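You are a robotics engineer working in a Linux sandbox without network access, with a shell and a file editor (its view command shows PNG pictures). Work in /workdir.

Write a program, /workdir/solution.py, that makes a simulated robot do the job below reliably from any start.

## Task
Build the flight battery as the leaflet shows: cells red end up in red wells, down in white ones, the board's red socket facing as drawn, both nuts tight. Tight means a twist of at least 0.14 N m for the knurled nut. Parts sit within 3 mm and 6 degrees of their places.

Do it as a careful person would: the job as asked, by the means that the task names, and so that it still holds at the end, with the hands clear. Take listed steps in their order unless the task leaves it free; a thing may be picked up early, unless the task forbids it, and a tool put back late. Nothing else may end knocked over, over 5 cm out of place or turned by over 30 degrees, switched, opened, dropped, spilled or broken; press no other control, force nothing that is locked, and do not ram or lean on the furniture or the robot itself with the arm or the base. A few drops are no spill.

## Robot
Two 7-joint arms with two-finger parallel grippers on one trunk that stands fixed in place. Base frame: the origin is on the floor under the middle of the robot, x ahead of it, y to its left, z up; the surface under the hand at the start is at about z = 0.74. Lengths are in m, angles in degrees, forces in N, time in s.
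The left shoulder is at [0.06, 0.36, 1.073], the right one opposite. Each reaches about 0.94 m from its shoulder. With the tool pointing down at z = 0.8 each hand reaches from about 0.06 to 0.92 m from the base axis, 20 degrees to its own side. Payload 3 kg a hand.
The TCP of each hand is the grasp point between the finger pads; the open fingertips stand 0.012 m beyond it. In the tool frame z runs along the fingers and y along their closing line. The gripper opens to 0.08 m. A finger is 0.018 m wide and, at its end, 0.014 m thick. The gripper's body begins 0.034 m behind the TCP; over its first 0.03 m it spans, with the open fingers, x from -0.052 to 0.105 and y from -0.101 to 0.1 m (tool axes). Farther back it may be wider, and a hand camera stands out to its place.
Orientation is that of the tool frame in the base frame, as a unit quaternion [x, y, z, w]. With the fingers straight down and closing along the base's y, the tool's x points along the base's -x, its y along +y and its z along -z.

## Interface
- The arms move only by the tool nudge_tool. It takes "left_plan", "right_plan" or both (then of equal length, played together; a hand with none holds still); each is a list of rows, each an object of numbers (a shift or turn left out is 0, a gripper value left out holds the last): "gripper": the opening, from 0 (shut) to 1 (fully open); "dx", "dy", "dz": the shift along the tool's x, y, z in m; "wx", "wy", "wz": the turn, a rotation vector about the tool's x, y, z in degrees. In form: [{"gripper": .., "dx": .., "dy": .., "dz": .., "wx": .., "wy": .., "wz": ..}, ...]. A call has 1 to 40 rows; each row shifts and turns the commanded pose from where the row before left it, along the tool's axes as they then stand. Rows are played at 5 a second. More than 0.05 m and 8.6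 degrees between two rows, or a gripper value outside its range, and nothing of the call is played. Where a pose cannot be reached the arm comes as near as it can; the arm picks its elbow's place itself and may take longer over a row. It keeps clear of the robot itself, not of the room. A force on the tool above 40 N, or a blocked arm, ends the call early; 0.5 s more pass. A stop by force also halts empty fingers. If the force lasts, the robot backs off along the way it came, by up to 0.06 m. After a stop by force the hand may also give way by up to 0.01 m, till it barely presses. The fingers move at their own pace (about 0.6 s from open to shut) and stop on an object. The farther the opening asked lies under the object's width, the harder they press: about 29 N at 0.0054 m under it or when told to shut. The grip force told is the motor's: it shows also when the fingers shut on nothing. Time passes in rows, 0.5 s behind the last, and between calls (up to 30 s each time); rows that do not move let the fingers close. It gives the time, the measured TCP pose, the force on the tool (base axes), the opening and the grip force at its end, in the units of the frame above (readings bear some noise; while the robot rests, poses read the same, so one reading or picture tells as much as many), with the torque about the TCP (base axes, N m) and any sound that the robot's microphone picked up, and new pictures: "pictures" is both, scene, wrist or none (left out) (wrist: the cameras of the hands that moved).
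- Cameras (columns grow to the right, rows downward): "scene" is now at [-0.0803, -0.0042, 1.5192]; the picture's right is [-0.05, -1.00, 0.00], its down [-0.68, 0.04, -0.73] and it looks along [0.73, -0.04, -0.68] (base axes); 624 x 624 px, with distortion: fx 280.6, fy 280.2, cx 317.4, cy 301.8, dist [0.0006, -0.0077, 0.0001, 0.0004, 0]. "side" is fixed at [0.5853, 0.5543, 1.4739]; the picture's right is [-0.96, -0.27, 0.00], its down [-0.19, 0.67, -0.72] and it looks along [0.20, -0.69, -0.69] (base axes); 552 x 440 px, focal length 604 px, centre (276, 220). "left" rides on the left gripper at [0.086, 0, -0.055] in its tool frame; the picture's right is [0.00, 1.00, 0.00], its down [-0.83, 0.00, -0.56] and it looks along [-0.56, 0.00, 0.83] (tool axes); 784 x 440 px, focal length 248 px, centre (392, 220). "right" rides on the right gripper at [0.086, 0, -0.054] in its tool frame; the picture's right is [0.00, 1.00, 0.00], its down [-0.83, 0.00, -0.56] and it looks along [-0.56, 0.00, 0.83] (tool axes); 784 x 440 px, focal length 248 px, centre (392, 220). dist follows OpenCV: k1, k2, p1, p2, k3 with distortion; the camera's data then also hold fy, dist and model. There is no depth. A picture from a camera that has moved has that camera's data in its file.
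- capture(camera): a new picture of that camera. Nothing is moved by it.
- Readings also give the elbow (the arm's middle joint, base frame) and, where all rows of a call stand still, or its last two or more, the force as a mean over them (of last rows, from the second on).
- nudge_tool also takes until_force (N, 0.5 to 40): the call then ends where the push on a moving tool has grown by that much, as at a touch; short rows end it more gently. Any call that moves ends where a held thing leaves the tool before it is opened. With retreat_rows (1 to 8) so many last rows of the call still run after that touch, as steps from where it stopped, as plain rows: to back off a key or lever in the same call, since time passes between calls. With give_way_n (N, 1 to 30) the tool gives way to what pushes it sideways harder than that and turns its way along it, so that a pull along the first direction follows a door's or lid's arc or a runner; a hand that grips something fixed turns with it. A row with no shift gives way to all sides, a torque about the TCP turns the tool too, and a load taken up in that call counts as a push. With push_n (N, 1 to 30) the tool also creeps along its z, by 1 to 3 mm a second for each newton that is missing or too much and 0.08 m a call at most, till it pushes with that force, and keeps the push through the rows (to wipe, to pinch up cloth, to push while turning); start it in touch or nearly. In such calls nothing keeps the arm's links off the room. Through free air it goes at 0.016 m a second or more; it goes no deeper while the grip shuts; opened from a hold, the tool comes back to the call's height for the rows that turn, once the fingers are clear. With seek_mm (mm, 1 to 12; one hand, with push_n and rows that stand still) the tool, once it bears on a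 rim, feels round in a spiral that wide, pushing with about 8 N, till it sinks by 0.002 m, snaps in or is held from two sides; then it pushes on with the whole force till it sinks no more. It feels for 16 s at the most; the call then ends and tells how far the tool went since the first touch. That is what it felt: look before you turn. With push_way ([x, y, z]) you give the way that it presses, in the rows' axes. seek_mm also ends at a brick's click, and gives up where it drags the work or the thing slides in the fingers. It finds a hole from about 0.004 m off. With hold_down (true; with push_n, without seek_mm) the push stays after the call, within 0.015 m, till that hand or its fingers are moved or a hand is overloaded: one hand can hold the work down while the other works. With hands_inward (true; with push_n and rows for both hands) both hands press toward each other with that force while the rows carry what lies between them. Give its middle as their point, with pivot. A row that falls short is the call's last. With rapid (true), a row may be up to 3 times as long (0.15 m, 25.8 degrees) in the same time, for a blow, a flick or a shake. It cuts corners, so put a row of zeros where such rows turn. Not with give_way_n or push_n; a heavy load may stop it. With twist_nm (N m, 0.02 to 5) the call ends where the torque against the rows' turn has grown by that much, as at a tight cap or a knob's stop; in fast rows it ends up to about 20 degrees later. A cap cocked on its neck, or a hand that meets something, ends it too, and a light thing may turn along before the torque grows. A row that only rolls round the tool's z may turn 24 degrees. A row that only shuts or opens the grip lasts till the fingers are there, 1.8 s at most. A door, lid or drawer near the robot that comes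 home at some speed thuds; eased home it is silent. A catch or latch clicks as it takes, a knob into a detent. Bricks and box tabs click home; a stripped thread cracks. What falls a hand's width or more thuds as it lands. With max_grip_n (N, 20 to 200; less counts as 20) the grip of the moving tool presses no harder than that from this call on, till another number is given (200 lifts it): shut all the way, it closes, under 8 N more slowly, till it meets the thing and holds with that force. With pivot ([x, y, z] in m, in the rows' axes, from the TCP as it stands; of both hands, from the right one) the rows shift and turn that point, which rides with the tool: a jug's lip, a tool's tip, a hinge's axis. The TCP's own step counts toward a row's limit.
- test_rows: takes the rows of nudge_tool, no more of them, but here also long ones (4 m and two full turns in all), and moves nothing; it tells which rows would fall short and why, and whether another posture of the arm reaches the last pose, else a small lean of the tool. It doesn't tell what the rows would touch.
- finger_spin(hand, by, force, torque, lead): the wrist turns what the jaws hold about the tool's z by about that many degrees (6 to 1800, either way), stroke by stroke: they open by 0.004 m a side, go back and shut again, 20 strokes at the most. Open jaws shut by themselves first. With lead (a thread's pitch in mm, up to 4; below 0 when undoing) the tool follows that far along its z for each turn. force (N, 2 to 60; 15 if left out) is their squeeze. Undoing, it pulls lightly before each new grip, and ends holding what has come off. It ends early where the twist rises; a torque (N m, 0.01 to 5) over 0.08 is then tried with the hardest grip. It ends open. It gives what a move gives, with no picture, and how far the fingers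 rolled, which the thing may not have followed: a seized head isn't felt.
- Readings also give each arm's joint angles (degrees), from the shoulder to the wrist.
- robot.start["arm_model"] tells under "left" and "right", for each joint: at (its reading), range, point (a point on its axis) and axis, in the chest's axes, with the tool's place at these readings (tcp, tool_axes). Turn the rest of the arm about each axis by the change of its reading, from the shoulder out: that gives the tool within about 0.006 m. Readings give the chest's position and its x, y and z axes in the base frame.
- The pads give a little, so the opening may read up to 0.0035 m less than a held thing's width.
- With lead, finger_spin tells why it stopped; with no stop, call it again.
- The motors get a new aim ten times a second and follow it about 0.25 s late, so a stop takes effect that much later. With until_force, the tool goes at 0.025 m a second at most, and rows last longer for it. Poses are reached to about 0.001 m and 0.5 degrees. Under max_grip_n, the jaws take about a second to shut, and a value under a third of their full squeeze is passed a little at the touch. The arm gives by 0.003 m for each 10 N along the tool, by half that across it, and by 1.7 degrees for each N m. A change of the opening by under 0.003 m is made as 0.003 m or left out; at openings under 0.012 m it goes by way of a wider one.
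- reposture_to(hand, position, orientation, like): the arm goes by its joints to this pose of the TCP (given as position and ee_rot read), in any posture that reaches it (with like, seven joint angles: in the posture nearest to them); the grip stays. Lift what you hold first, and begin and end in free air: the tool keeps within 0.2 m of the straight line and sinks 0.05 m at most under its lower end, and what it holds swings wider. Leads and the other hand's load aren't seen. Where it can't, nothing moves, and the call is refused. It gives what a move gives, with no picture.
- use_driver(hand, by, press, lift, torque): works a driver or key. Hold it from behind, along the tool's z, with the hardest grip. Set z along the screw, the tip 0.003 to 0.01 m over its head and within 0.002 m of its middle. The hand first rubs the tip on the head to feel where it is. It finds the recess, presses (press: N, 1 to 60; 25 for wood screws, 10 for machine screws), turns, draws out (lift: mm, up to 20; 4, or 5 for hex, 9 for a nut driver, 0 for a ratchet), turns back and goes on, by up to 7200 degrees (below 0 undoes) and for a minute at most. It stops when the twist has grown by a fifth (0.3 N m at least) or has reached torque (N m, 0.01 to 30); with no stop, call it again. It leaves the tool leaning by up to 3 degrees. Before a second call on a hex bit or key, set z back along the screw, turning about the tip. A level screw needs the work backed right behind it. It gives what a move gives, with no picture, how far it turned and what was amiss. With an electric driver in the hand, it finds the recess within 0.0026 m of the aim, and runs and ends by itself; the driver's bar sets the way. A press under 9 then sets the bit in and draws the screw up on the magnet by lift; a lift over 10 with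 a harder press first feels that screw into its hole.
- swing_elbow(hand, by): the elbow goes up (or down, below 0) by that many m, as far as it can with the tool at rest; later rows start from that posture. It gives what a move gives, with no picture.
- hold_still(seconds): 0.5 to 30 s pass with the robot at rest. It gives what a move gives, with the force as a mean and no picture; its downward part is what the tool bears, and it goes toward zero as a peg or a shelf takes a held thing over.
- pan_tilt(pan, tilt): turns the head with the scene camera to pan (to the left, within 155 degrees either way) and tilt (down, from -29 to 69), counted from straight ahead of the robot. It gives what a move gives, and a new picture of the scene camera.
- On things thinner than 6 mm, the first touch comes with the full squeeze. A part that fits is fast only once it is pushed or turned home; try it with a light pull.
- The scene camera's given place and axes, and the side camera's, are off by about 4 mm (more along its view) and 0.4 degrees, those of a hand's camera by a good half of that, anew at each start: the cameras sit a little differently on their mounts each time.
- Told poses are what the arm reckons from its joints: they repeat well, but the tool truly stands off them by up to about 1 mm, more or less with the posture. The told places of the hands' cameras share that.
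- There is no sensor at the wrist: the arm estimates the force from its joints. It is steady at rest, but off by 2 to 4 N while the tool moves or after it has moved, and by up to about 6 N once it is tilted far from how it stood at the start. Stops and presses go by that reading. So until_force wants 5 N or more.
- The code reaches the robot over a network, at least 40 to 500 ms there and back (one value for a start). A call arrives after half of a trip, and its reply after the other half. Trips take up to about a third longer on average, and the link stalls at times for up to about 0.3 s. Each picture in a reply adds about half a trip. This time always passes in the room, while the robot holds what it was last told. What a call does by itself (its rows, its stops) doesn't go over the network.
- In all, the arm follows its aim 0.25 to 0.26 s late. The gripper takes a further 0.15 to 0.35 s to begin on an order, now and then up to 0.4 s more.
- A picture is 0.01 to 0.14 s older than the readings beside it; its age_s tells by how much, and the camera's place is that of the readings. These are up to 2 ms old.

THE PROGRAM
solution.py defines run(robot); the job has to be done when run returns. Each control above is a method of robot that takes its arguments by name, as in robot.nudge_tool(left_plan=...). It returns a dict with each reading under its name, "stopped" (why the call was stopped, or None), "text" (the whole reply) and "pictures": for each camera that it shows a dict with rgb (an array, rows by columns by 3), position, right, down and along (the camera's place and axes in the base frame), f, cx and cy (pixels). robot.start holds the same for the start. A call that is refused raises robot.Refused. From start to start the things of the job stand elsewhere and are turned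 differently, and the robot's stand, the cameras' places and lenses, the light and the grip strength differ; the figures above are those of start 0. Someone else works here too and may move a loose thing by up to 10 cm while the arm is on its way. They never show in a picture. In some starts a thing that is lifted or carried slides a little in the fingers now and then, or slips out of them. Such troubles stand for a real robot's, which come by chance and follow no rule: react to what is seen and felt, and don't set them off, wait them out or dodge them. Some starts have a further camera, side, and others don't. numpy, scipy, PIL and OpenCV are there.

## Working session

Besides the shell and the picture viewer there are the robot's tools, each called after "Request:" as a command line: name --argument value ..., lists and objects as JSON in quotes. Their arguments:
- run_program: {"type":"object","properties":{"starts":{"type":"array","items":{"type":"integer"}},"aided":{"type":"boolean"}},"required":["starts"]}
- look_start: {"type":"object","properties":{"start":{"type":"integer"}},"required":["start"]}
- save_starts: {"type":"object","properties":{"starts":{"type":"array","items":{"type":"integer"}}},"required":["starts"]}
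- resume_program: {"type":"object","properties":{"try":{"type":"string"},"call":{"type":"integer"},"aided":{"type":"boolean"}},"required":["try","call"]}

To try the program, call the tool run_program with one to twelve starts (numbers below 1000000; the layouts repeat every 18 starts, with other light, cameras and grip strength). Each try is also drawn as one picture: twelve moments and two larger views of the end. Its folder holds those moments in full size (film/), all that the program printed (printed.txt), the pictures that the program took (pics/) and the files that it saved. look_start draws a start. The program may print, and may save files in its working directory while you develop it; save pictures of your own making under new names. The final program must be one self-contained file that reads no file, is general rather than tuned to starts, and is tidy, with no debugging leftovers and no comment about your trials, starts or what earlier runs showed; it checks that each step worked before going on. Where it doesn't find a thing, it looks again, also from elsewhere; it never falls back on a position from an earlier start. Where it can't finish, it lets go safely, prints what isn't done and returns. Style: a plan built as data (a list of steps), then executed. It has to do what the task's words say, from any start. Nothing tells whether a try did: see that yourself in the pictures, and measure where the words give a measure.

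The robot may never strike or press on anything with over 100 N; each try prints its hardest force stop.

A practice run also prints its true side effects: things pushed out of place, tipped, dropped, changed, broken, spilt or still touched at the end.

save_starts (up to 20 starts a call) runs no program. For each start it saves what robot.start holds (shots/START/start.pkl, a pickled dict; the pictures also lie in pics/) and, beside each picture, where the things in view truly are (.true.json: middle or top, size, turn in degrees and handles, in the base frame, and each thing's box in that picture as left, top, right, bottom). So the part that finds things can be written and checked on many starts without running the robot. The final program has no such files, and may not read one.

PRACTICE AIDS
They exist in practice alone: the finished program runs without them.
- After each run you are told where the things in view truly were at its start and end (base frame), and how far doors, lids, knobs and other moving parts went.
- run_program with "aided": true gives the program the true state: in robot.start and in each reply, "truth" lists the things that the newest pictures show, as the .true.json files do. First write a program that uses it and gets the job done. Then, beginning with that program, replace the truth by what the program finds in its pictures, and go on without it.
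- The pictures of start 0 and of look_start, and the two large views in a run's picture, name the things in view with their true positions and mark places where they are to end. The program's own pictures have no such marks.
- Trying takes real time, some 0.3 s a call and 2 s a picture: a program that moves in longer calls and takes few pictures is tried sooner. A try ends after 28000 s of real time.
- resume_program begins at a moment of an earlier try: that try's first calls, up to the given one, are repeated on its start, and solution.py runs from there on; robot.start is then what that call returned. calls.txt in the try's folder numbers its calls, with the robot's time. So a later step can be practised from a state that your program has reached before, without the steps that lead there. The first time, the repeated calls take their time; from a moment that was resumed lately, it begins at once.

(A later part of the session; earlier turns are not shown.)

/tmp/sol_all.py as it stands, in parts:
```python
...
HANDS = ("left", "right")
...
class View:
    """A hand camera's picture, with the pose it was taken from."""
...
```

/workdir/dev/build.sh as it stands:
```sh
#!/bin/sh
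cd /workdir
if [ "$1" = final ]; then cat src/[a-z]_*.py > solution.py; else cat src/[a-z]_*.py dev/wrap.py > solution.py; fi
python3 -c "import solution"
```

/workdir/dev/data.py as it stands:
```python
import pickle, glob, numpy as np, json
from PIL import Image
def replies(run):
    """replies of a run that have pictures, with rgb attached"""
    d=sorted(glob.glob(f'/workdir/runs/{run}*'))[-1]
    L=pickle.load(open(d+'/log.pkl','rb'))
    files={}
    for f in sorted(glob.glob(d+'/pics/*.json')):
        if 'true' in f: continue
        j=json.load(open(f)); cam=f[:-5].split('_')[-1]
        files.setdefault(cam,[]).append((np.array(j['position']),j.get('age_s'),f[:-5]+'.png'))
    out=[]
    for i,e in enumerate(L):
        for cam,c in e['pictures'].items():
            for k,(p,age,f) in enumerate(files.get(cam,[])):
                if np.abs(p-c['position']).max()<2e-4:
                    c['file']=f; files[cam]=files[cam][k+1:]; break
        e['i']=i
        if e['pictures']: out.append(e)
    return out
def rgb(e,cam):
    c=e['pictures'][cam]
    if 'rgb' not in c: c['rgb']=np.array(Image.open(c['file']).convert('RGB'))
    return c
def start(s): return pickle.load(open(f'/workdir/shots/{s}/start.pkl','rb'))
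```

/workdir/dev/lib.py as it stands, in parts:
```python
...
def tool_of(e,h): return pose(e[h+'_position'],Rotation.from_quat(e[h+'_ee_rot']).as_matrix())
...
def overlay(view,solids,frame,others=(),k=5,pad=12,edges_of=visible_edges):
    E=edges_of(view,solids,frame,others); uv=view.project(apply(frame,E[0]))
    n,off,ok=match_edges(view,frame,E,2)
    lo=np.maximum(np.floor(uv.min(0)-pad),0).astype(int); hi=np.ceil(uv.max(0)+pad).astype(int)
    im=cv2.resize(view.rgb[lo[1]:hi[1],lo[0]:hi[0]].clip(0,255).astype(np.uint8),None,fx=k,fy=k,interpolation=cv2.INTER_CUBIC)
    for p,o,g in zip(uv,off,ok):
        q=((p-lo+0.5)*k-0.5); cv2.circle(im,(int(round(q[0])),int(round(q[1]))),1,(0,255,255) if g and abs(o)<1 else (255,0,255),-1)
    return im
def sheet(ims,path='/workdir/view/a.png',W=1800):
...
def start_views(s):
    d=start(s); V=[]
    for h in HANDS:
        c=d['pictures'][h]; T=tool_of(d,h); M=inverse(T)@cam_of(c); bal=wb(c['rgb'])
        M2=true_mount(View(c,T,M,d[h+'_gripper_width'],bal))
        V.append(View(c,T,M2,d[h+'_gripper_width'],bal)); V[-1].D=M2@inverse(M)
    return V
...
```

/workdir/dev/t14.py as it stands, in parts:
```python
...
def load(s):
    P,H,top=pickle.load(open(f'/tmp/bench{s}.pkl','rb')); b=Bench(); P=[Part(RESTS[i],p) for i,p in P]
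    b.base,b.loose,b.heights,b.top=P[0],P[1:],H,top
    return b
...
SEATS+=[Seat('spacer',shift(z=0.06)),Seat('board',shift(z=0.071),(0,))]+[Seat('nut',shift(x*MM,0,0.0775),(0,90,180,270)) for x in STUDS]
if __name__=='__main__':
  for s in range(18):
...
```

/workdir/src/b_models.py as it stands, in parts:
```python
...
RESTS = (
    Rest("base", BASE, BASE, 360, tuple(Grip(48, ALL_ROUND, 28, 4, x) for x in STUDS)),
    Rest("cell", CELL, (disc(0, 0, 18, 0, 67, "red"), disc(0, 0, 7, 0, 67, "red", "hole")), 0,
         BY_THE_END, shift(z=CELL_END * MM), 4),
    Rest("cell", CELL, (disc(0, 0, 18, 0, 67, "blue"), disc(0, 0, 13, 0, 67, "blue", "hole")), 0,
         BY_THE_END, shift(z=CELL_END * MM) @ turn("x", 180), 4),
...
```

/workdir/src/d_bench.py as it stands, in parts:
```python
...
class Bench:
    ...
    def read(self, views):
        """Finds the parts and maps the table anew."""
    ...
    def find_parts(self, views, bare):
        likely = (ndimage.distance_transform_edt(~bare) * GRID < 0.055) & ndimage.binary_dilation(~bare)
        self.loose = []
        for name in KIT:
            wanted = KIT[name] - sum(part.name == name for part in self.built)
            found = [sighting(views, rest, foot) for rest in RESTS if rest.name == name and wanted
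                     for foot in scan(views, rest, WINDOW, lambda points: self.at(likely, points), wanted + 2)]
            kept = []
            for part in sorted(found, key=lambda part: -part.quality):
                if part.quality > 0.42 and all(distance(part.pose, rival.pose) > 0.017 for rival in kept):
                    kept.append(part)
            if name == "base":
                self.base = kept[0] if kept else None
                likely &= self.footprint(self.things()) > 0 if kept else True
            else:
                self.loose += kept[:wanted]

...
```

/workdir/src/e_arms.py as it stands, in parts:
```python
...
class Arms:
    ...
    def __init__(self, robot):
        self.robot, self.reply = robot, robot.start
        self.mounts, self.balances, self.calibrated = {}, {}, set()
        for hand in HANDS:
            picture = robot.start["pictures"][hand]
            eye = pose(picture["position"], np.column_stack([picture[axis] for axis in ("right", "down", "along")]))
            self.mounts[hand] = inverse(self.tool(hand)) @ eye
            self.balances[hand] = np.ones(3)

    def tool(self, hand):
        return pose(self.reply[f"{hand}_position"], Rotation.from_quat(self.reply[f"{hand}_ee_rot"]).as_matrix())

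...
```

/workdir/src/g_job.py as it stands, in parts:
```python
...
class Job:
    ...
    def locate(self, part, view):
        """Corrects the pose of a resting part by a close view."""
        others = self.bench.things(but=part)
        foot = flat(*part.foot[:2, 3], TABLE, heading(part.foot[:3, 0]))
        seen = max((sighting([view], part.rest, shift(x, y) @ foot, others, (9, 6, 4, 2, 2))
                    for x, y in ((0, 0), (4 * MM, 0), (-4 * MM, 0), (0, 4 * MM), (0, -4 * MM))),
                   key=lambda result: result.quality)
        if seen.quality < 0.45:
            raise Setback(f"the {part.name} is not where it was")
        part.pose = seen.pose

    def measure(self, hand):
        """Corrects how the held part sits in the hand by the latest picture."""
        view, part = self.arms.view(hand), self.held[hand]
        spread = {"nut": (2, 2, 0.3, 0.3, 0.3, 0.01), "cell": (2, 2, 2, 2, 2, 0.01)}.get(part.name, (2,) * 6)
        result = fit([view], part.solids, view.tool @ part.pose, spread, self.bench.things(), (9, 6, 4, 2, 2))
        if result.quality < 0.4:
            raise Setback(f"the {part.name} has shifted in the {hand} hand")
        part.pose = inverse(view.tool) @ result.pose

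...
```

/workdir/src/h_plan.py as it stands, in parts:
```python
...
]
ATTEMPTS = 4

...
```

```bash
cd /workdir/dev; grep "locate base" ../runs/019_start2/notes.txt | tail -22 | cut -c1-150; cat > t21.py <<'EOF'
from lib import *
def state_view(run,i,k=0):
    R={e['i']:e for e in replies(run)}; d=sorted(glob.glob(f'/workdir/runs/{run}*'))[-1]
    S=[s for s in pickle.load(open(d+'/states.pkl','rb')) if s['i']==i]
    s=S[k]; e=R[i]; h=[h for h in HANDS if h in e['pictures']][0]
    v=View(rgb(e,h),tool_of(e,h),s['mounts'][h],e[h+'_gripper_width'],s['balances'][h])
    if s['kind']=='locate' and s['held'][h]: v.in_front.append((RESTS[s['held'][h][0]].solids,v.tool@s['held'][h][1]))
    return s,e,v
if __name__=='__main__':
    ims=[]
    for run,i,k in [('019_start2',302,0),('019_start2',67,0),('019_start2',56,0),('019_start3',118,0),('019_start2',124,0)]:
        s,e,v=state_view(run,i,k); P=s['before'] if s['kind']=='locate' else v.tool@s['before']
        ims.append(overlay(v,RESTS[s['rest']].solids,P,[(RESTS[r].solids,p) for r,p in s['things']],k=3,pad=40))
    sheet(ims,W=1600)
EOF
python3 t21.py
```

```text
  87   locate base q0.82 n121 [630.4   1.  740. ] y90.2 t[-0.  0.] moved [ 0.2 -0.1 -0. ] ERR [ 0.4 -0. ] foot -0.0 yaw 90.0 tilt 0
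 102   locate base q0.93 n171 [630.   -0.3 739.9] y90.2 t[-0.  0.] moved [-0.5 -1.2 -0. ] ERR [-0.  -1.3] foot -0.1 yaw 90.0 tilt 0
 104   locate base q0.95 n139 [630.2   0.  740. ] y90.2 t[-0.  0.] moved [0.3 0.3 0.1] ERR [ 0.2 -1. ] foot 0.0 yaw 90.0 tilt 0
 107   locate base q0.93 n147 [630.3   0.2 740.1] y90.2 t[-0.  0.] moved [0.  0.2 0.1] ERR [ 0.3 -0.8] foot 0.1 yaw 90.0 tilt 0
 113   locate base q0.82 n99 [630.2   0.8 740.1] y90.3 t[-0.  0.] moved [-0.1  0.6 -0. ] ERR [ 0.2 -0.2] foot 0.1 yaw 90.0 tilt 0
 115   locate base q0.79 n93 [630.2   0.6 740.2] y90.2 t[0. 0.] moved [ 0.1 -0.2  0.1] ERR [ 0.2 -0.4] foot 0.2 yaw 90.0 tilt 0
 118   locate base q0.85 n82 [630.4   0.8 740.1] y90.1 t[-0.  0.] moved [ 0.1  0.2 -0.1] ERR [ 0.4 -0.2] foot 0.1 yaw 90.0 tilt 0
 124   locate base q0.74 n100 [630.2   0.7 740.2] y90.1 t[-0. -0.] moved [-0.2 -0.1  0.1] ERR [ 0.2 -0.3] foot 0.2 yaw 90.0 tilt 0
 126   locate base q0.72 n101 [630.    0.9 740.1] y90.2 t[-0. -0.] moved [-0.2  0.1 -0.1] ERR [-0.  -0.1] foot 0.1 yaw 90.0 tilt 0
 129   locate base q0.76 n105 [630.3   0.8 740.2] y90.1 t[-0. -0.] moved [ 0.3 -0.1  0.1] ERR [ 0.3 -0.2] foot 0.2 yaw 90.0 tilt 0
 135   locate base q0.76 n85 [630.2   1.5 739.9] y90.1 t[ 0. -0.] moved [-0.1  0.7 -0.3] ERR [0.2 0.5] foot -0.1 yaw 90.0 tilt 0
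 137   locate base q0.75 n85 [630.2   1.6 739.9] y90.2 t[ 0. -0.] moved [-0.1  0.1 -0. ] ERR [0.2 0.6] foot -0.1 yaw 90.0 tilt 0
 140   locate base q0.78 n86 [630.2   1.4 739.9] y90.6 t[ 0. -0.] moved [ 0.1 -0.1  0. ] ERR [0.2 1.4] foot -0.1 yaw 90.0 tilt 0
 142   locate base q0.81 n105 [630.6   1.1 740.2] y90.6 t[0. 0.] moved [ 0.4 -0.3  0.3] ERR [0.6 1.1] foot 0.2 yaw 90.0 tilt 0
 163   locate base q0.89 n120 [633.4   1.1 740.2] y88.6 t[0. 0.] moved [ 2.8 -0.  -0.1] ERR [1.4 1.1] foot 0.2 yaw 88.0 tilt 0
 169   locate base q1.00 n15 [631.9   1.  740.1] y89.2 t[-0.  0.] moved [-1.5 -0.1 -0.1] ERR [-0.1  1. ] foot 0.1 yaw 88.0 tilt 0
 171   locate base q1.00 n16 [632.3   1.  740.1] y89.0 t[-0.  0.] moved [ 0.4 -0.   0.1] ERR [0.3 1. ] foot 0.1 yaw 88.0 tilt 0
 174   locate base q0.70 n19 [632.5  -3.  740.1] y88.8 t[-0.  0.] moved [ 0.2 -4.  -0. ] ERR [ 0.5 -3. ] foot 0.1 yaw 89.0 tilt 0
 177   locate base q0.94 n68 [632.3  -1.  740. ] y88.7 t[ 0. -0.] moved [-0.2  1.9 -0. ] ERR [ 0.3 -1. ] foot 0.0 yaw 89.0 tilt 0
 198   locate base q0.96 n75 [631.6  -0.8 740.1] y87.8 t[0. 0.] moved [-0.7  0.2  0. ] ERR [-0.4 -0.8] foot 0.1 yaw 88.0 tilt 0
 200   locate base q0.69 n98 [631.7   0.2 740.4] y87.8 t[ 0. -0.] moved [0.1 1.  0.3] ERR [-0.3  0.2] foot 0.4 yaw 88.0 tilt 0
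 302   locate base q0.45 n63 [631.7   0.2 740.4] y87.8 t[ 0. -0.] moved [0. 0. 0.] ERR [-0.3  1.2] foot 0.4 yaw 88.0 tilt 0
```

View /workdir/view/a.png

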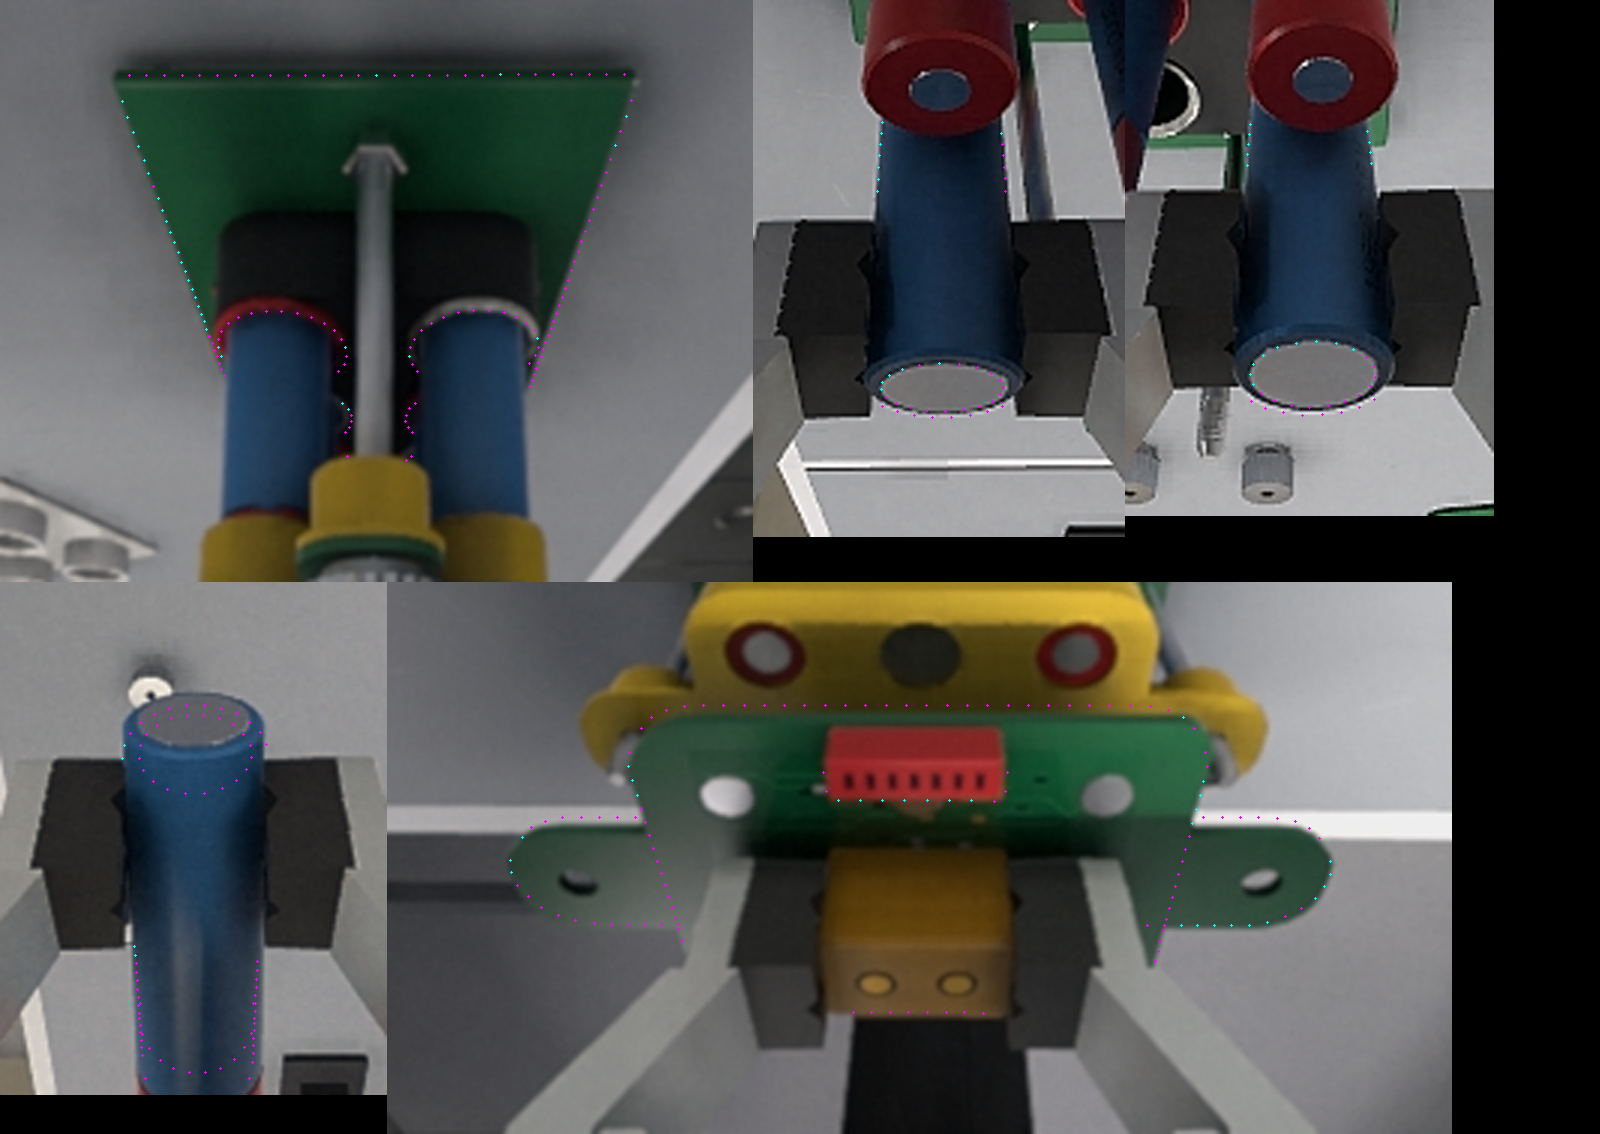

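```bash
cd /workdir; python3 - <<'EOF'
p='src/g_job.py'; s=open(p).read()
s=s.replace("if seen.quality < 0.45:","if seen.quality < (0.35 if part.name == 'base' else 0.45):")
s=s.replace("if result.quality < 0.4:","if result.quality < 0.3:")
open(p,'w').write(s)
p='src/d_bench.py'; s=open(p).read()
s=s.replace("self.base = kept[0] if kept else None","self.base = kept[0] if kept else self.base")
open(p,'w').write(s)
p='src/h_plan.py'; s=open(p).read()
s=s.replace("ATTEMPTS = 4","ATTEMPTS = 5")
open(p,'w').write(s)
EOF
dev/build.sh
```

```text
(no output)
```

Request:
run_program --starts '[5,6,7,8,9,10,11,13,14,15,16,17]' --aided true

```text
start 5: the program ran to its end; ended at 790 s after 314 calls; force stops 0; side effects: none; picture: runs/020_start5/film.png
truly, at the start (base frame, m): pack base middle [0.814, 0.15, 0.78], turned 12.0 degrees; flight cell middle [0.758, 0.33, 0.776], turned -78.0 degrees; flight cell middle [0.767, 0.289, 0.776], turned -28.0 degrees; flight cell middle [0.799, 0.339, 0.776], turned 22.0 degrees; flight cell middle [0.808, 0.298, 0.776], turned 72.0 degrees; flight cell middle [0.84, 0.348, 0.776], turned 122.0 degrees; flight cell middle [0.849, 0.307, 0.776], turned 172.0 degrees; cell spacer middle [0.606, 0.167, 0.746], turned 178.0 degrees; contact board middle [0.716, -0.091, 0.748], turned -92.0 degrees; knurled nut middle [0.616, -0.022, 0.746], turned -167.0 degrees; knurled nut middle [0.709, -0.002, 0.746], turned 145.0 degrees; receiver middle [0.72, -0.325, 0.767], turned -90.0 degrees; card holder middle [0.72, -0.325, 0.747], turned -90.0 degrees
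truly, at the end (base frame, m): pack base middle [0.719, 0.134, 0.78], turned 86.0 degrees; flight cell middle [0.735, 0.109, 0.777], turned -141.0 degrees; flight cell middle [0.737, 0.132, 0.777], turned -77.0 degrees; flight cell middle [0.702, 0.135, 0.777], turned -40.0 degrees; flight cell middle [0.738, 0.156, 0.777], turned 7.0 degrees; flight cell middle [0.7, 0.111, 0.777], turned 74.0 degrees; flight cell middle [0.704, 0.159, 0.777], turned -90.0 degrees; cell spacer middle [0.719, 0.134, 0.806], turned 86.0 degrees; contact board middle [0.719, 0.134, 0.82], turned 86.0 degrees; knurled nut middle [0.723, 0.182, 0.82], turned -112.0 degrees; knurled nut middle [0.716, 0.086, 0.82], turned -74.0 degrees; timer cover middle [0.725, -0.5, 0.78], turned -90.0 degrees; receiver middle [0.72, -0.325, 0.767], turned -90.0 degrees; card holder middle [0.72, -0.325, 0.747], turned -90.0 degrees
82 cell red end down in the well at (24, 17.5): the right hand can't put the cell in as it holds it
314 The flight battery is built.

start 6: the program ran to its end; ended at 787 s after 296 calls; force stops 0; side effects: none; picture: runs/020_start6/film.png
truly, at the start (base frame, m): 
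truly, at the end (base frame, m): pack base middle [0.704, -0.03, 0.78], turned 87.0 degrees; flight cell middle [0.72, -0.055, 0.777], turned -144.0 degrees; flight cell middle [0.721, -0.031, 0.777], turned -79.0 degrees; flight cell middle [0.722, -0.007, 0.777], turned 47.0 degrees; flight cell middle [0.687, -0.029, 0.777], turned 7.0 degrees; flight cell middle [0.685, -0.053, 0.777], turned 74.0 degrees; flight cell middle [0.688, -0.005, 0.777], turned -128.0 degrees; cell spacer middle [0.704, -0.03, 0.806], turned -93.0 degrees; contact board middle [0.704, -0.03, 0.82], turned 87.0 degrees; knurled nut middle [0.701, -0.078, 0.82], turned 144.0 degrees; knurled nut middle [0.706, 0.018, 0.82], turned -101.0 degrees; receiver middle [0.72, -0.425, 0.767], turned -90.0 degrees; card holder middle [0.72, -0.425, 0.747], turned -90.0 degrees; timer cover middle [0.725, -0.6, 0.78], turned -90.0 degrees
296 The flight battery is built.

start 7: the program ran to its end; ended at 767 s after 330 calls; force stops 0; side effects: none; picture: runs/020_start7/film.png
truly, at the start (base frame, m): 
truly, at the end (base frame, m): pack base middle [0.713, 0.001, 0.78], turned -112.0 degrees; flight cell middle [0.706, 0.03, 0.777], turned -159.0 degrees; flight cell middle [0.739, 0.017, 0.777], turned -63.0 degrees; flight cell middle [0.688, -0.014, 0.777], turned 32.0 degrees; flight cell middle [0.729, -0.005, 0.777], turned -11.0 degrees; flight cell middle [0.697, 0.008, 0.777], turned 70.0 degrees; flight cell middle [0.72, -0.027, 0.777], turned -166.0 degrees; cell spacer middle [0.713, 0.002, 0.806], turned 67.0 degrees; contact board middle [0.713, 0.002, 0.82], turned -113.0 degrees; knurled nut middle [0.732, 0.046, 0.82], turned -102.0 degrees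; knurled nut middle [0.695, -0.043, 0.82], turned -152.0 degrees; receiver middle [0.72, -0.475, 0.767], turned -90.0 degrees; card holder middle [0.72, -0.475, 0.747], turned -90.0 degrees
330 The flight battery is built.

start 8: the program ran to its end; ended at 831 s after 362 calls; force stops 0; side effects: none; picture: runs/020_start8/film.png
truly, at the start (base frame, m): 
truly, at the end (base frame, m): pack base middle [0.629, -0.001, 0.78], turned 89.0 degrees; flight cell middle [0.646, -0.025, 0.777], turned -146.0 degrees; flight cell middle [0.611, -0.024, 0.777], turned -62.0 degrees; flight cell middle [0.647, 0.023, 0.777], turned 46.0 degrees; flight cell middle [0.612, 0.0, 0.777], turned 8.0 degrees; flight cell middle [0.647, -0.001, 0.777], turned 72.0 degrees; flight cell middle [0.612, 0.024, 0.777], turned -142.0 degrees; cell spacer middle [0.629, -0.001, 0.806], turned 89.0 degrees; contact board middle [0.629, -0.001, 0.82], turned 89.0 degrees; knurled nut middle [0.63, 0.047, 0.82], turned 39.0 degrees; knurled nut middle [0.628, -0.049, 0.82], turned 143.0 degrees; receiver middle [0.72, -0.425, 0.767], turned -90.0 degrees; card holder middle [0.72, -0.425, 0.747], turned -90.0 degrees; timer cover middle [0.725, -0.6, 0.78], turned -90.0 degrees
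103 board: the board is not where it was
362 The flight battery is built.

start 9: the program ran to its end; ended at 865 s after 321 calls; force stops 0; side effects: none; picture: runs/020_start9/film.png
truly, at the start (base frame, m): 
truly, at the end (base frame, m): pack base middle [0.63, 0.001, 0.78], turned -93.0 degrees; flight cell middle [0.611, -0.022, 0.777], turned -107.0 degrees; flight cell middle [0.648, 0.024, 0.777], turned -60.0 degrees; flight cell middle [0.614, 0.025, 0.777], turned -37.0 degrees; flight cell middle [0.647, 0.0, 0.777], turned -3.0 degrees; flight cell middle [0.612, 0.001, 0.777], turned 95.0 degrees; flight cell middle [0.646, -0.025, 0.777], turned -140.0 degrees; cell spacer middle [0.629, 0.001, 0.806], turned 87.0 degrees; contact board middle [0.629, 0.001, 0.82], turned -93.0 degrees; knurled nut middle [0.632, 0.049, 0.82], turned -72.0 degrees; knurled nut middle [0.627, -0.047, 0.82], turned 171.0 degrees; receiver middle [0.72, -0.475, 0.767], turned -90.0 degrees; card holder middle [0.72, -0.475, 0.747], turned -90.0 degrees
65 cell red end down in the well at (-24, 17.5): the cell slipped out of the left hand
321 The flight battery is built.

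start 10: the program ran to its end; ended at 820 s after 370 calls; force stops 0; side effects: none; picture: runs/020_start10/film.png
truly, at the start (base frame, m): pack base middle [0.783, 0.119, 0.78], turned -75.0 degrees; flight cell middle [0.587, 0.289, 0.772], turned -53.0 degrees; flight cell middle [0.723, 0.272, 0.776], turned -71.0 degrees; flight cell middle [0.78, 0.286, 0.776], turned -21.0 degrees; flight cell middle [0.759, 0.25, 0.776], turned 29.0 degrees; flight cell middle [0.816, 0.265, 0.776], turned 79.0 degrees; flight cell middle [0.795, 0.229, 0.776], turned 129.0 degrees; cell spacer middle [0.763, -0.038, 0.746], turned -22.0 degrees; contact board middle [0.647, -0.198, 0.748], turned 172.0 degrees; knurled nut middle [0.632, -0.031, 0.746], turned -101.0 degrees; knurled nut middle [0.651, 0.166, 0.746], turned -7.0 degrees; receiver middle [0.72, -0.325, 0.767], turned -90.0 degrees; card holder middle [0.72, -0.325, 0.747], turned -90.0 degrees
truly, at the end (base frame, m): pack base middle [0.708, 0.079, 0.78], turned -95.0 degrees; flight cell middle [0.693, 0.104, 0.777], turned -120.0 degrees; flight cell middle [0.691, 0.08, 0.777], turned -107.0 degrees; flight cell middle [0.723, 0.053, 0.777], turned 55.0 degrees; flight cell middle [0.725, 0.077, 0.777], turned -85.0 degrees; flight cell middle [0.727, 0.101, 0.777], turned 28.0 degrees; flight cell middle [0.688, 0.056, 0.777], turned 109.0 degrees; cell spacer middle [0.707, 0.079, 0.806], turned 84.0 degrees; contact board middle [0.708, 0.079, 0.82], turned -96.0 degrees; knurled nut middle [0.712, 0.126, 0.82], turned 31.0 degrees; knurled nut middle [0.703, 0.031, 0.82], turned 136.0 degrees; timer cover middle [0.725, -0.5, 0.78], turned -90.0 degrees; receiver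 middle [0.72, -0.325, 0.767], turned -90.0 degrees; card holder middle [0.72, -0.325, 0.747], turned -90.0 degrees
29 cell red end up in the well at (-24, -17.5): the cell doesn't go home
143 nut 1 on its stud: the fingers missed the nut
188 nut 2 on its stud: the base is not where it was
370 The flight battery is built.

start 11: the program ran to its end; ended at 831 s after 327 calls; force stops 0; side effects: none; picture: runs/020_start11/film.png
truly, at the start (base frame, m): 
truly, at the end (base frame, m): pack base middle [0.629, 0.136, 0.78], turned -94.0 degrees; flight cell middle [0.614, 0.161, 0.777], turned -141.0 degrees; flight cell middle [0.612, 0.137, 0.777], turned -76.0 degrees; flight cell middle [0.61, 0.113, 0.777], turned -40.0 degrees; flight cell middle [0.646, 0.134, 0.777], turned -16.0 degrees; flight cell middle [0.648, 0.158, 0.777], turned 60.0 degrees; flight cell middle [0.645, 0.11, 0.777], turned -62.0 degrees; cell spacer middle [0.629, 0.135, 0.805], turned -94.0 degrees; contact board middle [0.629, 0.136, 0.82], turned -94.0 degrees; knurled nut middle [0.633, 0.183, 0.82], turned 103.0 degrees; knurled nut middle [0.626, 0.088, 0.82], turned -29.0 degrees; timer cover middle [0.725, -0.5, 0.78], turned -90.0 degrees; receiver middle [0.72, -0.325, 0.767], turned -90.0 degrees; card holder middle [0.72, -0.325, 0.747], turned -90.0 degrees
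327 The flight battery is built.

start 13: the program ran to its end; ended at 699 s after 310 calls; force stops 0; side effects: none; picture: runs/020_start13/film.png
truly, at the start (base frame, m): 
truly, at the end (base frame, m): pack base middle [0.72, -0.091, 0.78], turned 84.0 degrees; flight cell middle [0.735, -0.117, 0.777], turned -148.0 degrees; flight cell middle [0.738, -0.093, 0.777], turned 8.0 degrees; flight cell middle [0.703, -0.089, 0.777], turned 44.0 degrees; flight cell middle [0.706, -0.066, 0.777], turned -44.0 degrees; flight cell middle [0.701, -0.113, 0.777], turned 82.0 degrees; flight cell middle [0.74, -0.07, 0.777], turned -167.0 degrees; cell spacer middle [0.721, -0.092, 0.806], turned -97.0 degrees; contact board middle [0.721, -0.092, 0.82], turned 83.0 degrees; knurled nut middle [0.726, -0.044, 0.82], turned -65.0 degrees; knurled nut middle [0.715, -0.139, 0.82], turned -63.0 degrees; receiver middle [0.72, -0.475, 0.767], turned -90.0 degrees; card holder middle [0.72, -0.475, 0.747], turned -90.0 degrees
310 The flight battery is built.

start 14: the program ran to its end; ended at 915 s after 383 calls; force stops 0; side effects: none; picture: runs/020_start14/film.png
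truly, at the start (base frame, m): 
truly, at the end (base frame, m): pack base middle [0.626, -0.013, 0.78], turned -96.0 degrees; flight cell middle [0.611, 0.014, 0.777], turned -150.0 degrees; flight cell middle [0.608, -0.011, 0.777], turned -112.0 degrees; flight cell middle [0.605, -0.035, 0.777], turned -137.0 degrees; flight cell middle [0.643, -0.015, 0.777], turned -15.0 degrees; flight cell middle [0.646, 0.009, 0.777], turned 71.0 degrees; flight cell middle [0.64, -0.038, 0.777], turned -103.0 degrees; cell spacer middle [0.626, -0.013, 0.806], turned -97.0 degrees; contact board middle [0.626, -0.012, 0.82], turned -97.0 degrees; knurled nut middle [0.631, 0.035, 0.82], turned 103.0 degrees; knurled nut middle [0.62, -0.06, 0.82], turned -116.0 degrees; receiver middle [0.72, -0.525, 0.767], turned -90.0 degrees; card holder middle [0.72, -0.525, 0.747], turned -90.0 degrees
110 board: the board has shifted in the right hand
383 The flight battery is built.

start 15: the program ran to its end; ended at 832 s after 356 calls; force stops 0; side effects: none; picture: runs/020_start15/film.png
truly, at the start (base frame, m): 
truly, at the end (base frame, m): pack base middle [0.627, 0.074, 0.78], turned 71.0 degrees; flight cell middle [0.618, 0.103, 0.778], turned 108.0 degrees; flight cell middle [0.643, 0.069, 0.777], turned -97.0 degrees; flight cell middle [0.611, 0.08, 0.777], turned -58.0 degrees; flight cell middle [0.651, 0.091, 0.777], turned 2.0 degrees; flight cell middle [0.603, 0.057, 0.777], turned 55.0 degrees; flight cell middle [0.636, 0.046, 0.777], turned 176.0 degrees; cell spacer middle [0.627, 0.074, 0.806], turned 71.0 degrees; contact board middle [0.627, 0.074, 0.82], turned 71.0 degrees; knurled nut middle [0.611, 0.029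, 0.82], turned 123.0 degrees; knurled nut middle [0.643, 0.12, 0.82], turned 167.0 degrees; receiver middle [0.72, -0.425, 0.767], turned -90.0 degrees; card holder middle [0.72, -0.425, 0.747], turned -90.0 degrees; timer cover middle [0.725, -0.6, 0.78], turned -90.0 degrees
95 spacer: the left arm was stopped: stopped in row 11 (left hand): the held thing left the tool; the commanded pose is now the measured one
96 spacer: the spacer slipped out of the left hand
107 spacer: the fingers missed the spacer
204 run nut 2 down: the base is not where it was
211 run nut 2 down: the base is not where it was
220 run nut 2 down: the fingers met something on their way to the nut
356 The flight battery is built.

start 16: the program ran to its end; ended at 703 s after 319 calls; force stops 0; side effects: none; picture: runs/020_start16/film.png
truly, at the start (base frame, m): pack base middle [0.601, -0.149, 0.78], turned -82.0 degrees; flight cell middle [0.591, 0.095, 0.776], turned -15.0 degrees; flight cell middle [0.632, 0.084, 0.776], turned 35.0 degrees; flight cell middle [0.602, 0.135, 0.776], turned 85.0 degrees; flight cell middle [0.642, 0.125, 0.776], turned 135.0 degrees; flight cell middle [0.612, 0.176, 0.776], turned -175.0 degrees; flight cell middle [0.653, 0.165, 0.776], turned -125.0 degrees; cell spacer middle [0.903, -0.156, 0.746], turned -63.0 degrees; contact board middle [0.665, -0.035, 0.748], turned 120.0 degrees; knurled nut middle [0.759, -0.258, 0.746], turned -71.0 degrees; knurled nut middle [0.75, -0.208, 0.746], turned -42.0 degrees; cell holder middle [0.622, 0.13, 0.748], turned -15.0 degrees
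truly, at the end (base frame, m): pack base middle [0.538, -0.032, 0.78], turned -90.0 degrees; flight cell middle [0.555, -0.056, 0.777], turned 24.0 degrees; flight cell middle [0.555, -0.008, 0.777], turned -9.0 degrees; flight cell middle [0.52, -0.008, 0.777], turned 56.0 degrees; flight cell middle [0.52, -0.056, 0.777], turned 122.0 degrees; flight cell middle [0.52, -0.032, 0.777], turned 155.0 degrees; flight cell middle [0.555, -0.032, 0.777], turned -169.0 degrees; cell spacer middle [0.537, -0.032, 0.806], turned -90.0 degrees; contact board middle [0.537, -0.032, 0.82], turned -90.0 degrees; knurled nut middle [0.537, -0.08, 0.82], turned 5.0 degrees; knurled nut middle [0.537, 0.016, 0.82], turned 167.0 degrees
319 The flight battery is built.

start 17: the program ran to its end; ended at 540 s after 216 calls; force stops 0; side effects: none; picture: runs/020_start17/film.png
truly, at the start (base frame, m): pack base middle [0.81, 0.132, 0.78], turned -87.0 degrees; flight cell middle [0.612, 0.291, 0.772], turned -128.0 degrees; flight cell middle [0.759, 0.314, 0.776], turned -45.0 degrees; flight cell middle [0.804, 0.353, 0.776], turned 5.0 degrees; flight cell middle [0.8, 0.311, 0.776], turned 55.0 degrees; flight cell middle [0.846, 0.349, 0.776], turned 105.0 degrees; flight cell middle [0.842, 0.308, 0.776], turned 155.0 degrees; cell spacer middle [0.639, 0.172, 0.746], turned -104.0 degrees; contact board middle [0.653, -0.016, 0.748], turned -90.0 degrees; knurled nut middle [0.681, -0.175, 0.746], turned -77.0 degrees; knurled nut middle [0.653, -0.216, 0.746], turned -175.0 degrees; receiver middle [0.72, -0.325, 0.767], turned -90.0 degrees; card holder middle [0.72, -0.325, 0.747], turned -90.0 degrees
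truly, at the end (base frame, m): pack base middle [0.752, -0.063, 0.78], turned -93.0 degrees; flight cell middle [0.736, -0.039, 0.777], turned -172.0 degrees; flight cell middle [0.735, -0.062, 0.777], turned -93.0 degrees; flight cell middle [0.77, -0.064, 0.777], turned -37.0 degrees; flight cell middle [0.733, -0.086, 0.777], turned 9.0 degrees; flight cell middle [0.771, -0.04, 0.777], turned 76.0 degrees; flight cell middle [0.769, -0.088, 0.777], turned -87.0 degrees; cell spacer middle [0.752, -0.063, 0.806], turned -93.0 degrees; contact board middle [0.753, -0.063, 0.82], turned -93.0 degrees; knurled nut middle [0.755, -0.015, 0.821], turned 65.0 degrees; knurled nut middle [0.736, -0.111, 0.751], turned -126.0 degrees; flight battery leaflet middle [1.007, 0.118, 0.873], turned -87.0 degrees; receiver middle [0.72, -0.325, 0.767], turned -90.0 degrees; card holder middle [0.72, -0.325, 0.747], turned -90.0 degrees; cell holder middle [0.802, 0.332, 0.748], turned -95.0 degrees
127 nut 1 on its stud: the nut doesn't go home
190 run nut 2 down: the fingers missed the nut
201 run nut 2 down: the fingers missed the nut
202 run nut 2 down: the right arm was stopped: stopped in row 5 (right hand): the held thing left the tool; the commanded pose is now the measured one
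209 run nut 2 down: the base is not where it was
216 run nut 2 down: the base is not where it was
216 Not done: run nut 2 down; tighten nut 1; tighten nut 2; hands clear
```

```bash
cd /workdir/runs; sh_(){ awk -v a=$2 -v b=$3 '$1>=a && $1<=b' 020_start$1/notes.txt | cut -c1-190; }; echo == 17; sh_ 17 118 216
```

```text
== 17
 118    text right hand out of reach, approached as far as the arm can: row 20 (row 20: joint 1 at its end (1 is at the shoulder); short by 0.013 m and 0.0 degrees)
 118   measure r nut q1.00 n28 [ 6.5 -0.1 16.8] moved [ 1.   0.  -0.2] [-0.  0. -0.] z 828.4 ERR [-1.   0.3] foot -0.6 yaw -136.0 tilt 0
 118   locate base q0.70 n122 [765.8   1.3 739.9] y-89.9 t[-0.  0.] moved [ 0.9 -0.3 -0.2] ERR [1.8 0.3] foot -0.1 yaw -90.0 tilt 0
 119    text right hand out of reach, approached as far as the arm can: row 1 (row 1: joint 1 at its end (1 is at the shoulder); short by 0.027 m and 0.0 degrees)
 120    text right hand out of reach, approached as far as the arm can: row 1 (row 1: joint 1 at its end (1 is at the shoulder); short by 0.004 m and 0.0 degrees)
 120    guarded r free off [-44.7 -30.    3.1] F [0.2, 0.3, -0.1]
 120   measure r nut q1.00 n28 [ 6.5 -0.1 16.9] moved [-0. -0.  0.] [-0.  0.  0.] z 829.0 ERR [-1.9  0.4] foot -0.0 yaw -136.0 tilt 0
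 120   locate base q0.66 n113 [765.5   1.7 739.8] y-90.1 t[-0. -0.] moved [-0.4  0.4 -0.1] ERR [1.5 0.7] foot -0.2 yaw -90.0 tilt 0
 121    text right hand out of reach, approached as far as the arm can: row 3 (row 3: joint 1 at its end (1 is at the shoulder); short by 0.005 m and 0.0 degrees)
 121    guarded r free off [-42.  -31.8  14.2] F [-1.2, -0.2, -0.1]
 121   measure r nut q1.00 n28 [ 6.5 -0.1 16.9] moved [-0.  0.  0.] [-0.  0.  0.] z 828.5 ERR [-1.4  0. ] foot -0.5 yaw -136.0 tilt 0
 121   locate base q0.71 n122 [765.1   1.3 739.8] y-90.0 t[-0. -0.] moved [-0.3 -0.4  0. ] ERR [1.1 0.3] foot -0.2 yaw -90.0 tilt 0
 122    text right hand out of reach, approached as far as the arm can: row 1 (row 1: joint 1 at its end (1 is at the shoulder); short by 0.005 m and 0.0 degrees)
 122    guarded r free off [-41.6 -31.3   2.7] F [-1.1, -0.3, -0.2]
 122   measure r nut q1.00 n28 [ 6.4 -0.1 16.9] moved [-0.  0.  0.] [-0.  0. -0.] z 828.4 ERR [-1.4  0. ] foot -0.6 yaw -136.0 tilt 0
 122   locate base q0.73 n125 [765.1   1.3 739.8] y-89.9 t[-0. -0.] moved [-0.1 -0.  -0. ] ERR [1.1 0.3] foot -0.2 yaw -90.0 tilt 0
 123    text right hand out of reach, approached as far as the arm can: row 4 (row 4: joint 1, 2 at its end (1 is at the shoulder); short by 0.005 m and 0.0 degrees)
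 123    guarded r free off [-38.4 -32.3  13.9] F [-1.1, 1.6, -1.3]
 123   measure r nut q1.00 n28 [ 6.4 -0.1 17. ] moved [-0. -0.  0.] [-0.  0.  0.] z 828.1 ERR [-1.2  0.2] foot -0.9 yaw -136.0 tilt 1
 123   locate base q0.70 n119 [765.4   1.5 739.8] y-89.8 t[-0.  0.] moved [0.3 0.2 0. ] ERR [1.4 0.5] foot -0.2 yaw -90.0 tilt 0
 124    text right hand out of reach, approached as far as the arm can: row 1 (row 1: joint 1 at its end (1 is at the shoulder); short by 0.004 m and 0.0 degrees)
 124    guarded r free off [-38.3 -32.8   1.9] F [0.4, -0.1, -2.1]
 124   measure r nut q1.00 n28 [ 6.4 -0.1 17. ] moved [-0.  0.  0.] [-0.  0. -0.] z 827.7 ERR [-0.9 -0.1] foot -0.3 yaw -136.0 tilt 1
 124   locate base q0.72 n123 [765.9   1.2 739.9] y-90.1 t[0. 0.] moved [ 0.5 -0.3  0.1] ERR [1.9 0.2] foot -0.1 yaw -90.0 tilt 0
 125    text right hand out of reach, approached as far as the arm can: row 6 (row 6: joint 1 at its end (1 is at the shoulder); short by 0.005 m and 0.0 degrees)
 125    guarded r free off [-37.2 -32.4  13. ] F [-0.1, 0.3, -0.4]
 125   measure r nut q1.00 n28 [ 6.3 -0.1 17. ] moved [-0. -0.  0.] [-0.  0. -0.] z 827.4 ERR [-1.1  0.1] foot -0.6 yaw -136.0 tilt 1
 125   locate base q0.69 n118 [765.4   1.6 739.8] y-90.1 t[-0. -0.] moved [-0.5  0.4 -0.1] ERR [1.4 0.6] foot -0.2 yaw -90.0 tilt 0
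 126    text right hand out of reach, approached as far as the arm can: row 1 (row 1: joint 1 at its end (1 is at the shoulder); short by 0.005 m and 0.0 degrees)
 126    guarded r free off [-36.8 -32.9   1.5] F [-0.1, 0.3, -0.2]
 126   measure r nut q1.00 n28 [ 6.3 -0.1 17. ] moved [-0.  0.  0.] [-0.  0.  0.] z 827.3 ERR [-1.1  0.1] foot -0.7 yaw -136.0 tilt 1
 126   locate base q0.69 n119 [765.2   1.6 739.7] y-90.0 t[-0. -0.] moved [-0.3 -0.  -0.1] ERR [1.2 0.6] foot -0.3 yaw -90.0 tilt 0
 127    text right hand out of reach, approached as far as the arm can: row 2 (row 2: joint 1, 2 at its end (1 is at the shoulder); short by 0.005 m and 0.0 degrees)
 127    guarded r free off [-35.3 -33.   13.2] F [-0.6, 0.0, -0.8]
 127   measure r nut q1.00 n28 [ 6.3 -0.1 17. ] moved [-0. -0.  0.] [-0.  0. -0.] z 827.5 ERR [-1.   0.8] foot -0.5 yaw -136.0 tilt 1
 127   locate base q0.72 n123 [765.3   1.5 739.9] y-89.8 t[-0.  0.] moved [ 0.1 -0.1  0.1] ERR [1.3 0.5] foot -0.1 yaw -90.0 tilt 0
 127 PRINT nut 1 on its stud: the nut doesn't go home
 129    guarded r stop off [0.4 0.1 5.5] F [-0.2, 1.2, 1.0]
 135  survey missing [] ba0(765 2 0.81) nu6(654 -216 1.00) nu6(631 1 1.00)
 138   locate nut q1.00 n31 [631.2   0.6 740. ] y0.0 t[-0.  0.] moved [-0.2 -0.2  0. ] ERR [ 0.2 -0.4] foot 0.0 yaw -76.0 tilt 0
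 140    guarded l free off [ 0.4  0.8 -0. ] F [1.2, 0.2, 0.3]
 141  pick left nut yaw 315 pitch 0 w 19.2 N 22.5
 142   measure l nut q0.89 n25 [-2.4 -0.3 15.9] moved [-2.2 -0.2 -0.1] [0. 0. 0.] z 833.2 ERR [-0.  -1.8] foot -1.8 yaw -118.0 tilt 1
 142   locate base q0.75 n82 [764.5   0.  740. ] y-90.2 t[-0. -0.] moved [-0.7 -1.5  0.1] ERR [ 0.5 -1. ] foot -0.0 yaw -90.0 tilt 0
 144    guarded l free off [ 0.1 -0.7 -0.1] F [2.1, -0.6, 0.4]
 144   measure l nut q0.96 n27 [-2.4 -0.3 15.9] moved [-0.  0. -0.] [-0. -0. -0.] z 825.9 ERR [-0.1 -1.8] foot -1.1 yaw -119.0 tilt 1
 144   locate base q0.75 n86 [764.7   0.3 740. ] y-90.2 t[0. 0.] moved [ 0.2  0.3 -0. ] ERR [ 0.7 -0.7] foot -0.0 yaw -90.0 tilt 0
 145    guarded l free off [ 0.1 -0.2  2.2] F [-1.7, -0.1, 4.7]
 147   locate base q0.78 n85 [763.8   0.7 739.9] y-91.2 t[0. 0.] moved [-0.9  0.5 -0. ] ERR [-0.2 -1.3] foot -0.1 yaw -91.0 tilt 0
 147 STEP run nut 1 down t 348.9 real 263
 149   locate base q1.00 n51 [763.9   1.6 740. ] y-90.9 t[ 0. -0.] moved [0.1 0.9 0.1] ERR [-0.1 -0.4] foot 0.0 yaw -91.0 tilt 0
 151    guarded l free off [-0.2 -0.8  0.1] F [0.6, -1.6, -0.3]
 170   locate base q0.80 n53 [761.6   2.2 740. ] y-92.1 t[-0.  0.] moved [-2.3  0.6 -0. ] ERR [-0.4  0.2] foot -0.0 yaw -92.0 tilt 0
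 170 STEP nut 2 on its stud t 412.4 real 312
 173   locate nut q1.00 n31 [ 652.6 -216.   740. ] y0.0 t[-0.  0.] moved [-0.9  0.2 -0. ] ERR [-0.4 -0. ] foot -0.0 yaw -175.0 tilt 0
 175    guarded r free off [ 0.1 -0.4  0.5] F [1.9, 0.2, 0.5]
 176  pick right nut yaw 60 pitch 0 w 18.6 N 21.7
 177    text right hand out of reach, approached as far as the arm can: row 8 (row 8: joint 1 at its end (1 is at the shoulder); short by 0.017 m and 2.0 degrees)
 177   measure r nut q0.82 n23 [ 0.4  0.1 16. ] moved [0.8 0.  0. ] [ 0. -0.  0.] z 831.3 ERR [ 0.1 -0.7] foot 0.3 yaw -149.0 tilt 0
 177   locate base q0.75 n93 [761.9   3.4 739.9] y-92.4 t[ 0. -0.] moved [ 0.3  1.2 -0.1] ERR [-0.1  1.4] foot -0.1 yaw -92.0 tilt 0
 178    text right hand out of reach, approached as far as the arm can: row 1 (row 1: joint 1 at its end (1 is at the shoulder); short by 0.018 m and 2.0 degrees)
 179    text right hand out of reach, approached as far as the arm can: row 1 (row 1: joint 1 at its end (1 is at the shoulder); short by 0.004 m and 0.0 degrees)
 179    guarded r free off [ -8.  -15.8   5.1] F [0.8, -0.1, -1.2]
 179   measure r nut q0.82 n23 [ 0.4  0.1 16. ] moved [ 0.1 -0.  -0. ] [ 0. -0. -0.] z 831.0 ERR [-0.1 -0.3] foot 0.0 yaw -149.0 tilt 0
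 179   locate base q0.76 n95 [761.8   3.6 739.9] y-92.3 t[ 0. -0.] moved [-0.1  0.1 -0. ] ERR [-0.2  1.6] foot -0.1 yaw -92.0 tilt 0
 180    guarded r free off [ -8.5 -14.1   6.2] F [0.9, 0.7, 0.4]
 180   measure r nut q0.79 n22 [ 0.4  0.1 16. ] moved [ 0.  0. -0.] [ 0. -0.  0.] z 820.6 ERR [-0.6 -0.5] foot -0.4 yaw -149.0 tilt 0
 180   locate base q0.75 n91 [761.7   3.8 739.9] y-92.4 t[ 0. -0.] moved [-0.2  0.3  0.1] ERR [-0.3  1.8] foot -0.1 yaw -92.0 tilt 0
 181    text right hand out of reach, approached as far as the arm can: row 1 (row 1: joint 1 at its end (1 is at the shoulder); short by 0.005 m and 0.0 degrees)
 181    guarded r free off [ -8.2 -14.3  -5.4] F [0.9, 0.9, 0.5]
 181   measure r nut q0.82 n23 [ 0.4  0.  15.9] moved [ 0. -0. -0.] [ 0. -0.  0.] z 820.6 ERR [-0.6 -0.4] foot -0.4 yaw -149.0 tilt 0
 181   locate base q0.75 n92 [761.6   3.8 739.9] y-92.4 t[ 0. -0.] moved [-0.1 -0.  -0. ] ERR [-0.4  1.8] foot -0.1 yaw -92.0 tilt 0
 182    guarded r free off [ -7.1 -14.7  -1.5] F [0.6, 0.6, 0.5]
 184   locate base q0.69 n83 [761.4   2.9 739.9] y-92.2 t[ 0. -0.] moved [-0.2 -0.9 -0. ] ERR [-0.6  0.9] foot -0.1 yaw -92.0 tilt 0
 184 STEP run nut 2 down t 443.1 real 335
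 186    text right hand out of reach, approached as far as the arm can: row 2 (row 2: joint 1 at its end (1 is at the shoulder); short by 0.002 m and 8.0 degrees)
 186   locate base q0.71 n84 [761.5   3.7 739.9] y-92.3 t[-0. -0.] moved [ 0.1  0.8 -0. ] ERR [-0.5  1.7] foot -0.1 yaw -92.0 tilt 0
 188    guarded r free off [  3.  -23.1  17.2] F [0.9, -0.2, 0.2]
 189    text right hand out of reach, approached as far as the arm can: row 1 (row 1: joint 1 at its end (1 is at the shoulder); short by 0.009 m and 5.0 degrees)
 190 PRINT run nut 2 down: the fingers missed the nut
 194  survey missing [] ba0(762 4 0.81)
 197   locate base q0.87 n110 [761.7   2.  740.1] y-92.4 t[0. 0.] moved [ 0.2 -1.7  0.3] ERR [-0.3 -0. ] foot 0.1 yaw -92.0 tilt 0
 199    guarded r free off [-0.1 -0.4 -0.4] F [0.9, 0.4, 0.2]
 201 PRINT run nut 2 down: the fingers missed the nut
 202 PRINT run nut 2 down: the right arm was stopped: stopped in row 5 (right hand): the held thing left the tool; the commanded pose is now the measured one
 206  survey missing [] ba0(762 2 0.81)
 209   locate base q0.25 n20 [761.7   2.  740.1] y-92.4 t[0. 0.] moved [0. 0. 0.] ERR [ 9.7 65. ] foot 0.1 yaw -93.0 tilt 0
 209 PRINT run nut 2 down: the base is not where it was
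 213  survey missing [] ba0(762 2 0.81)
 216   locate base q0.32 n29 [761.7   2.  740.1] y-92.4 t[0. 0.] moved [0. 0. 0.] ERR [ 9.7 65. ] foot 0.1 yaw -93.0 tilt 0
 216 PRINT run nut 2 down: the base is not where it was
 216 PRINT Not done: run nut 2 down; tighten nut 1; tighten nut 2; hands clear
```

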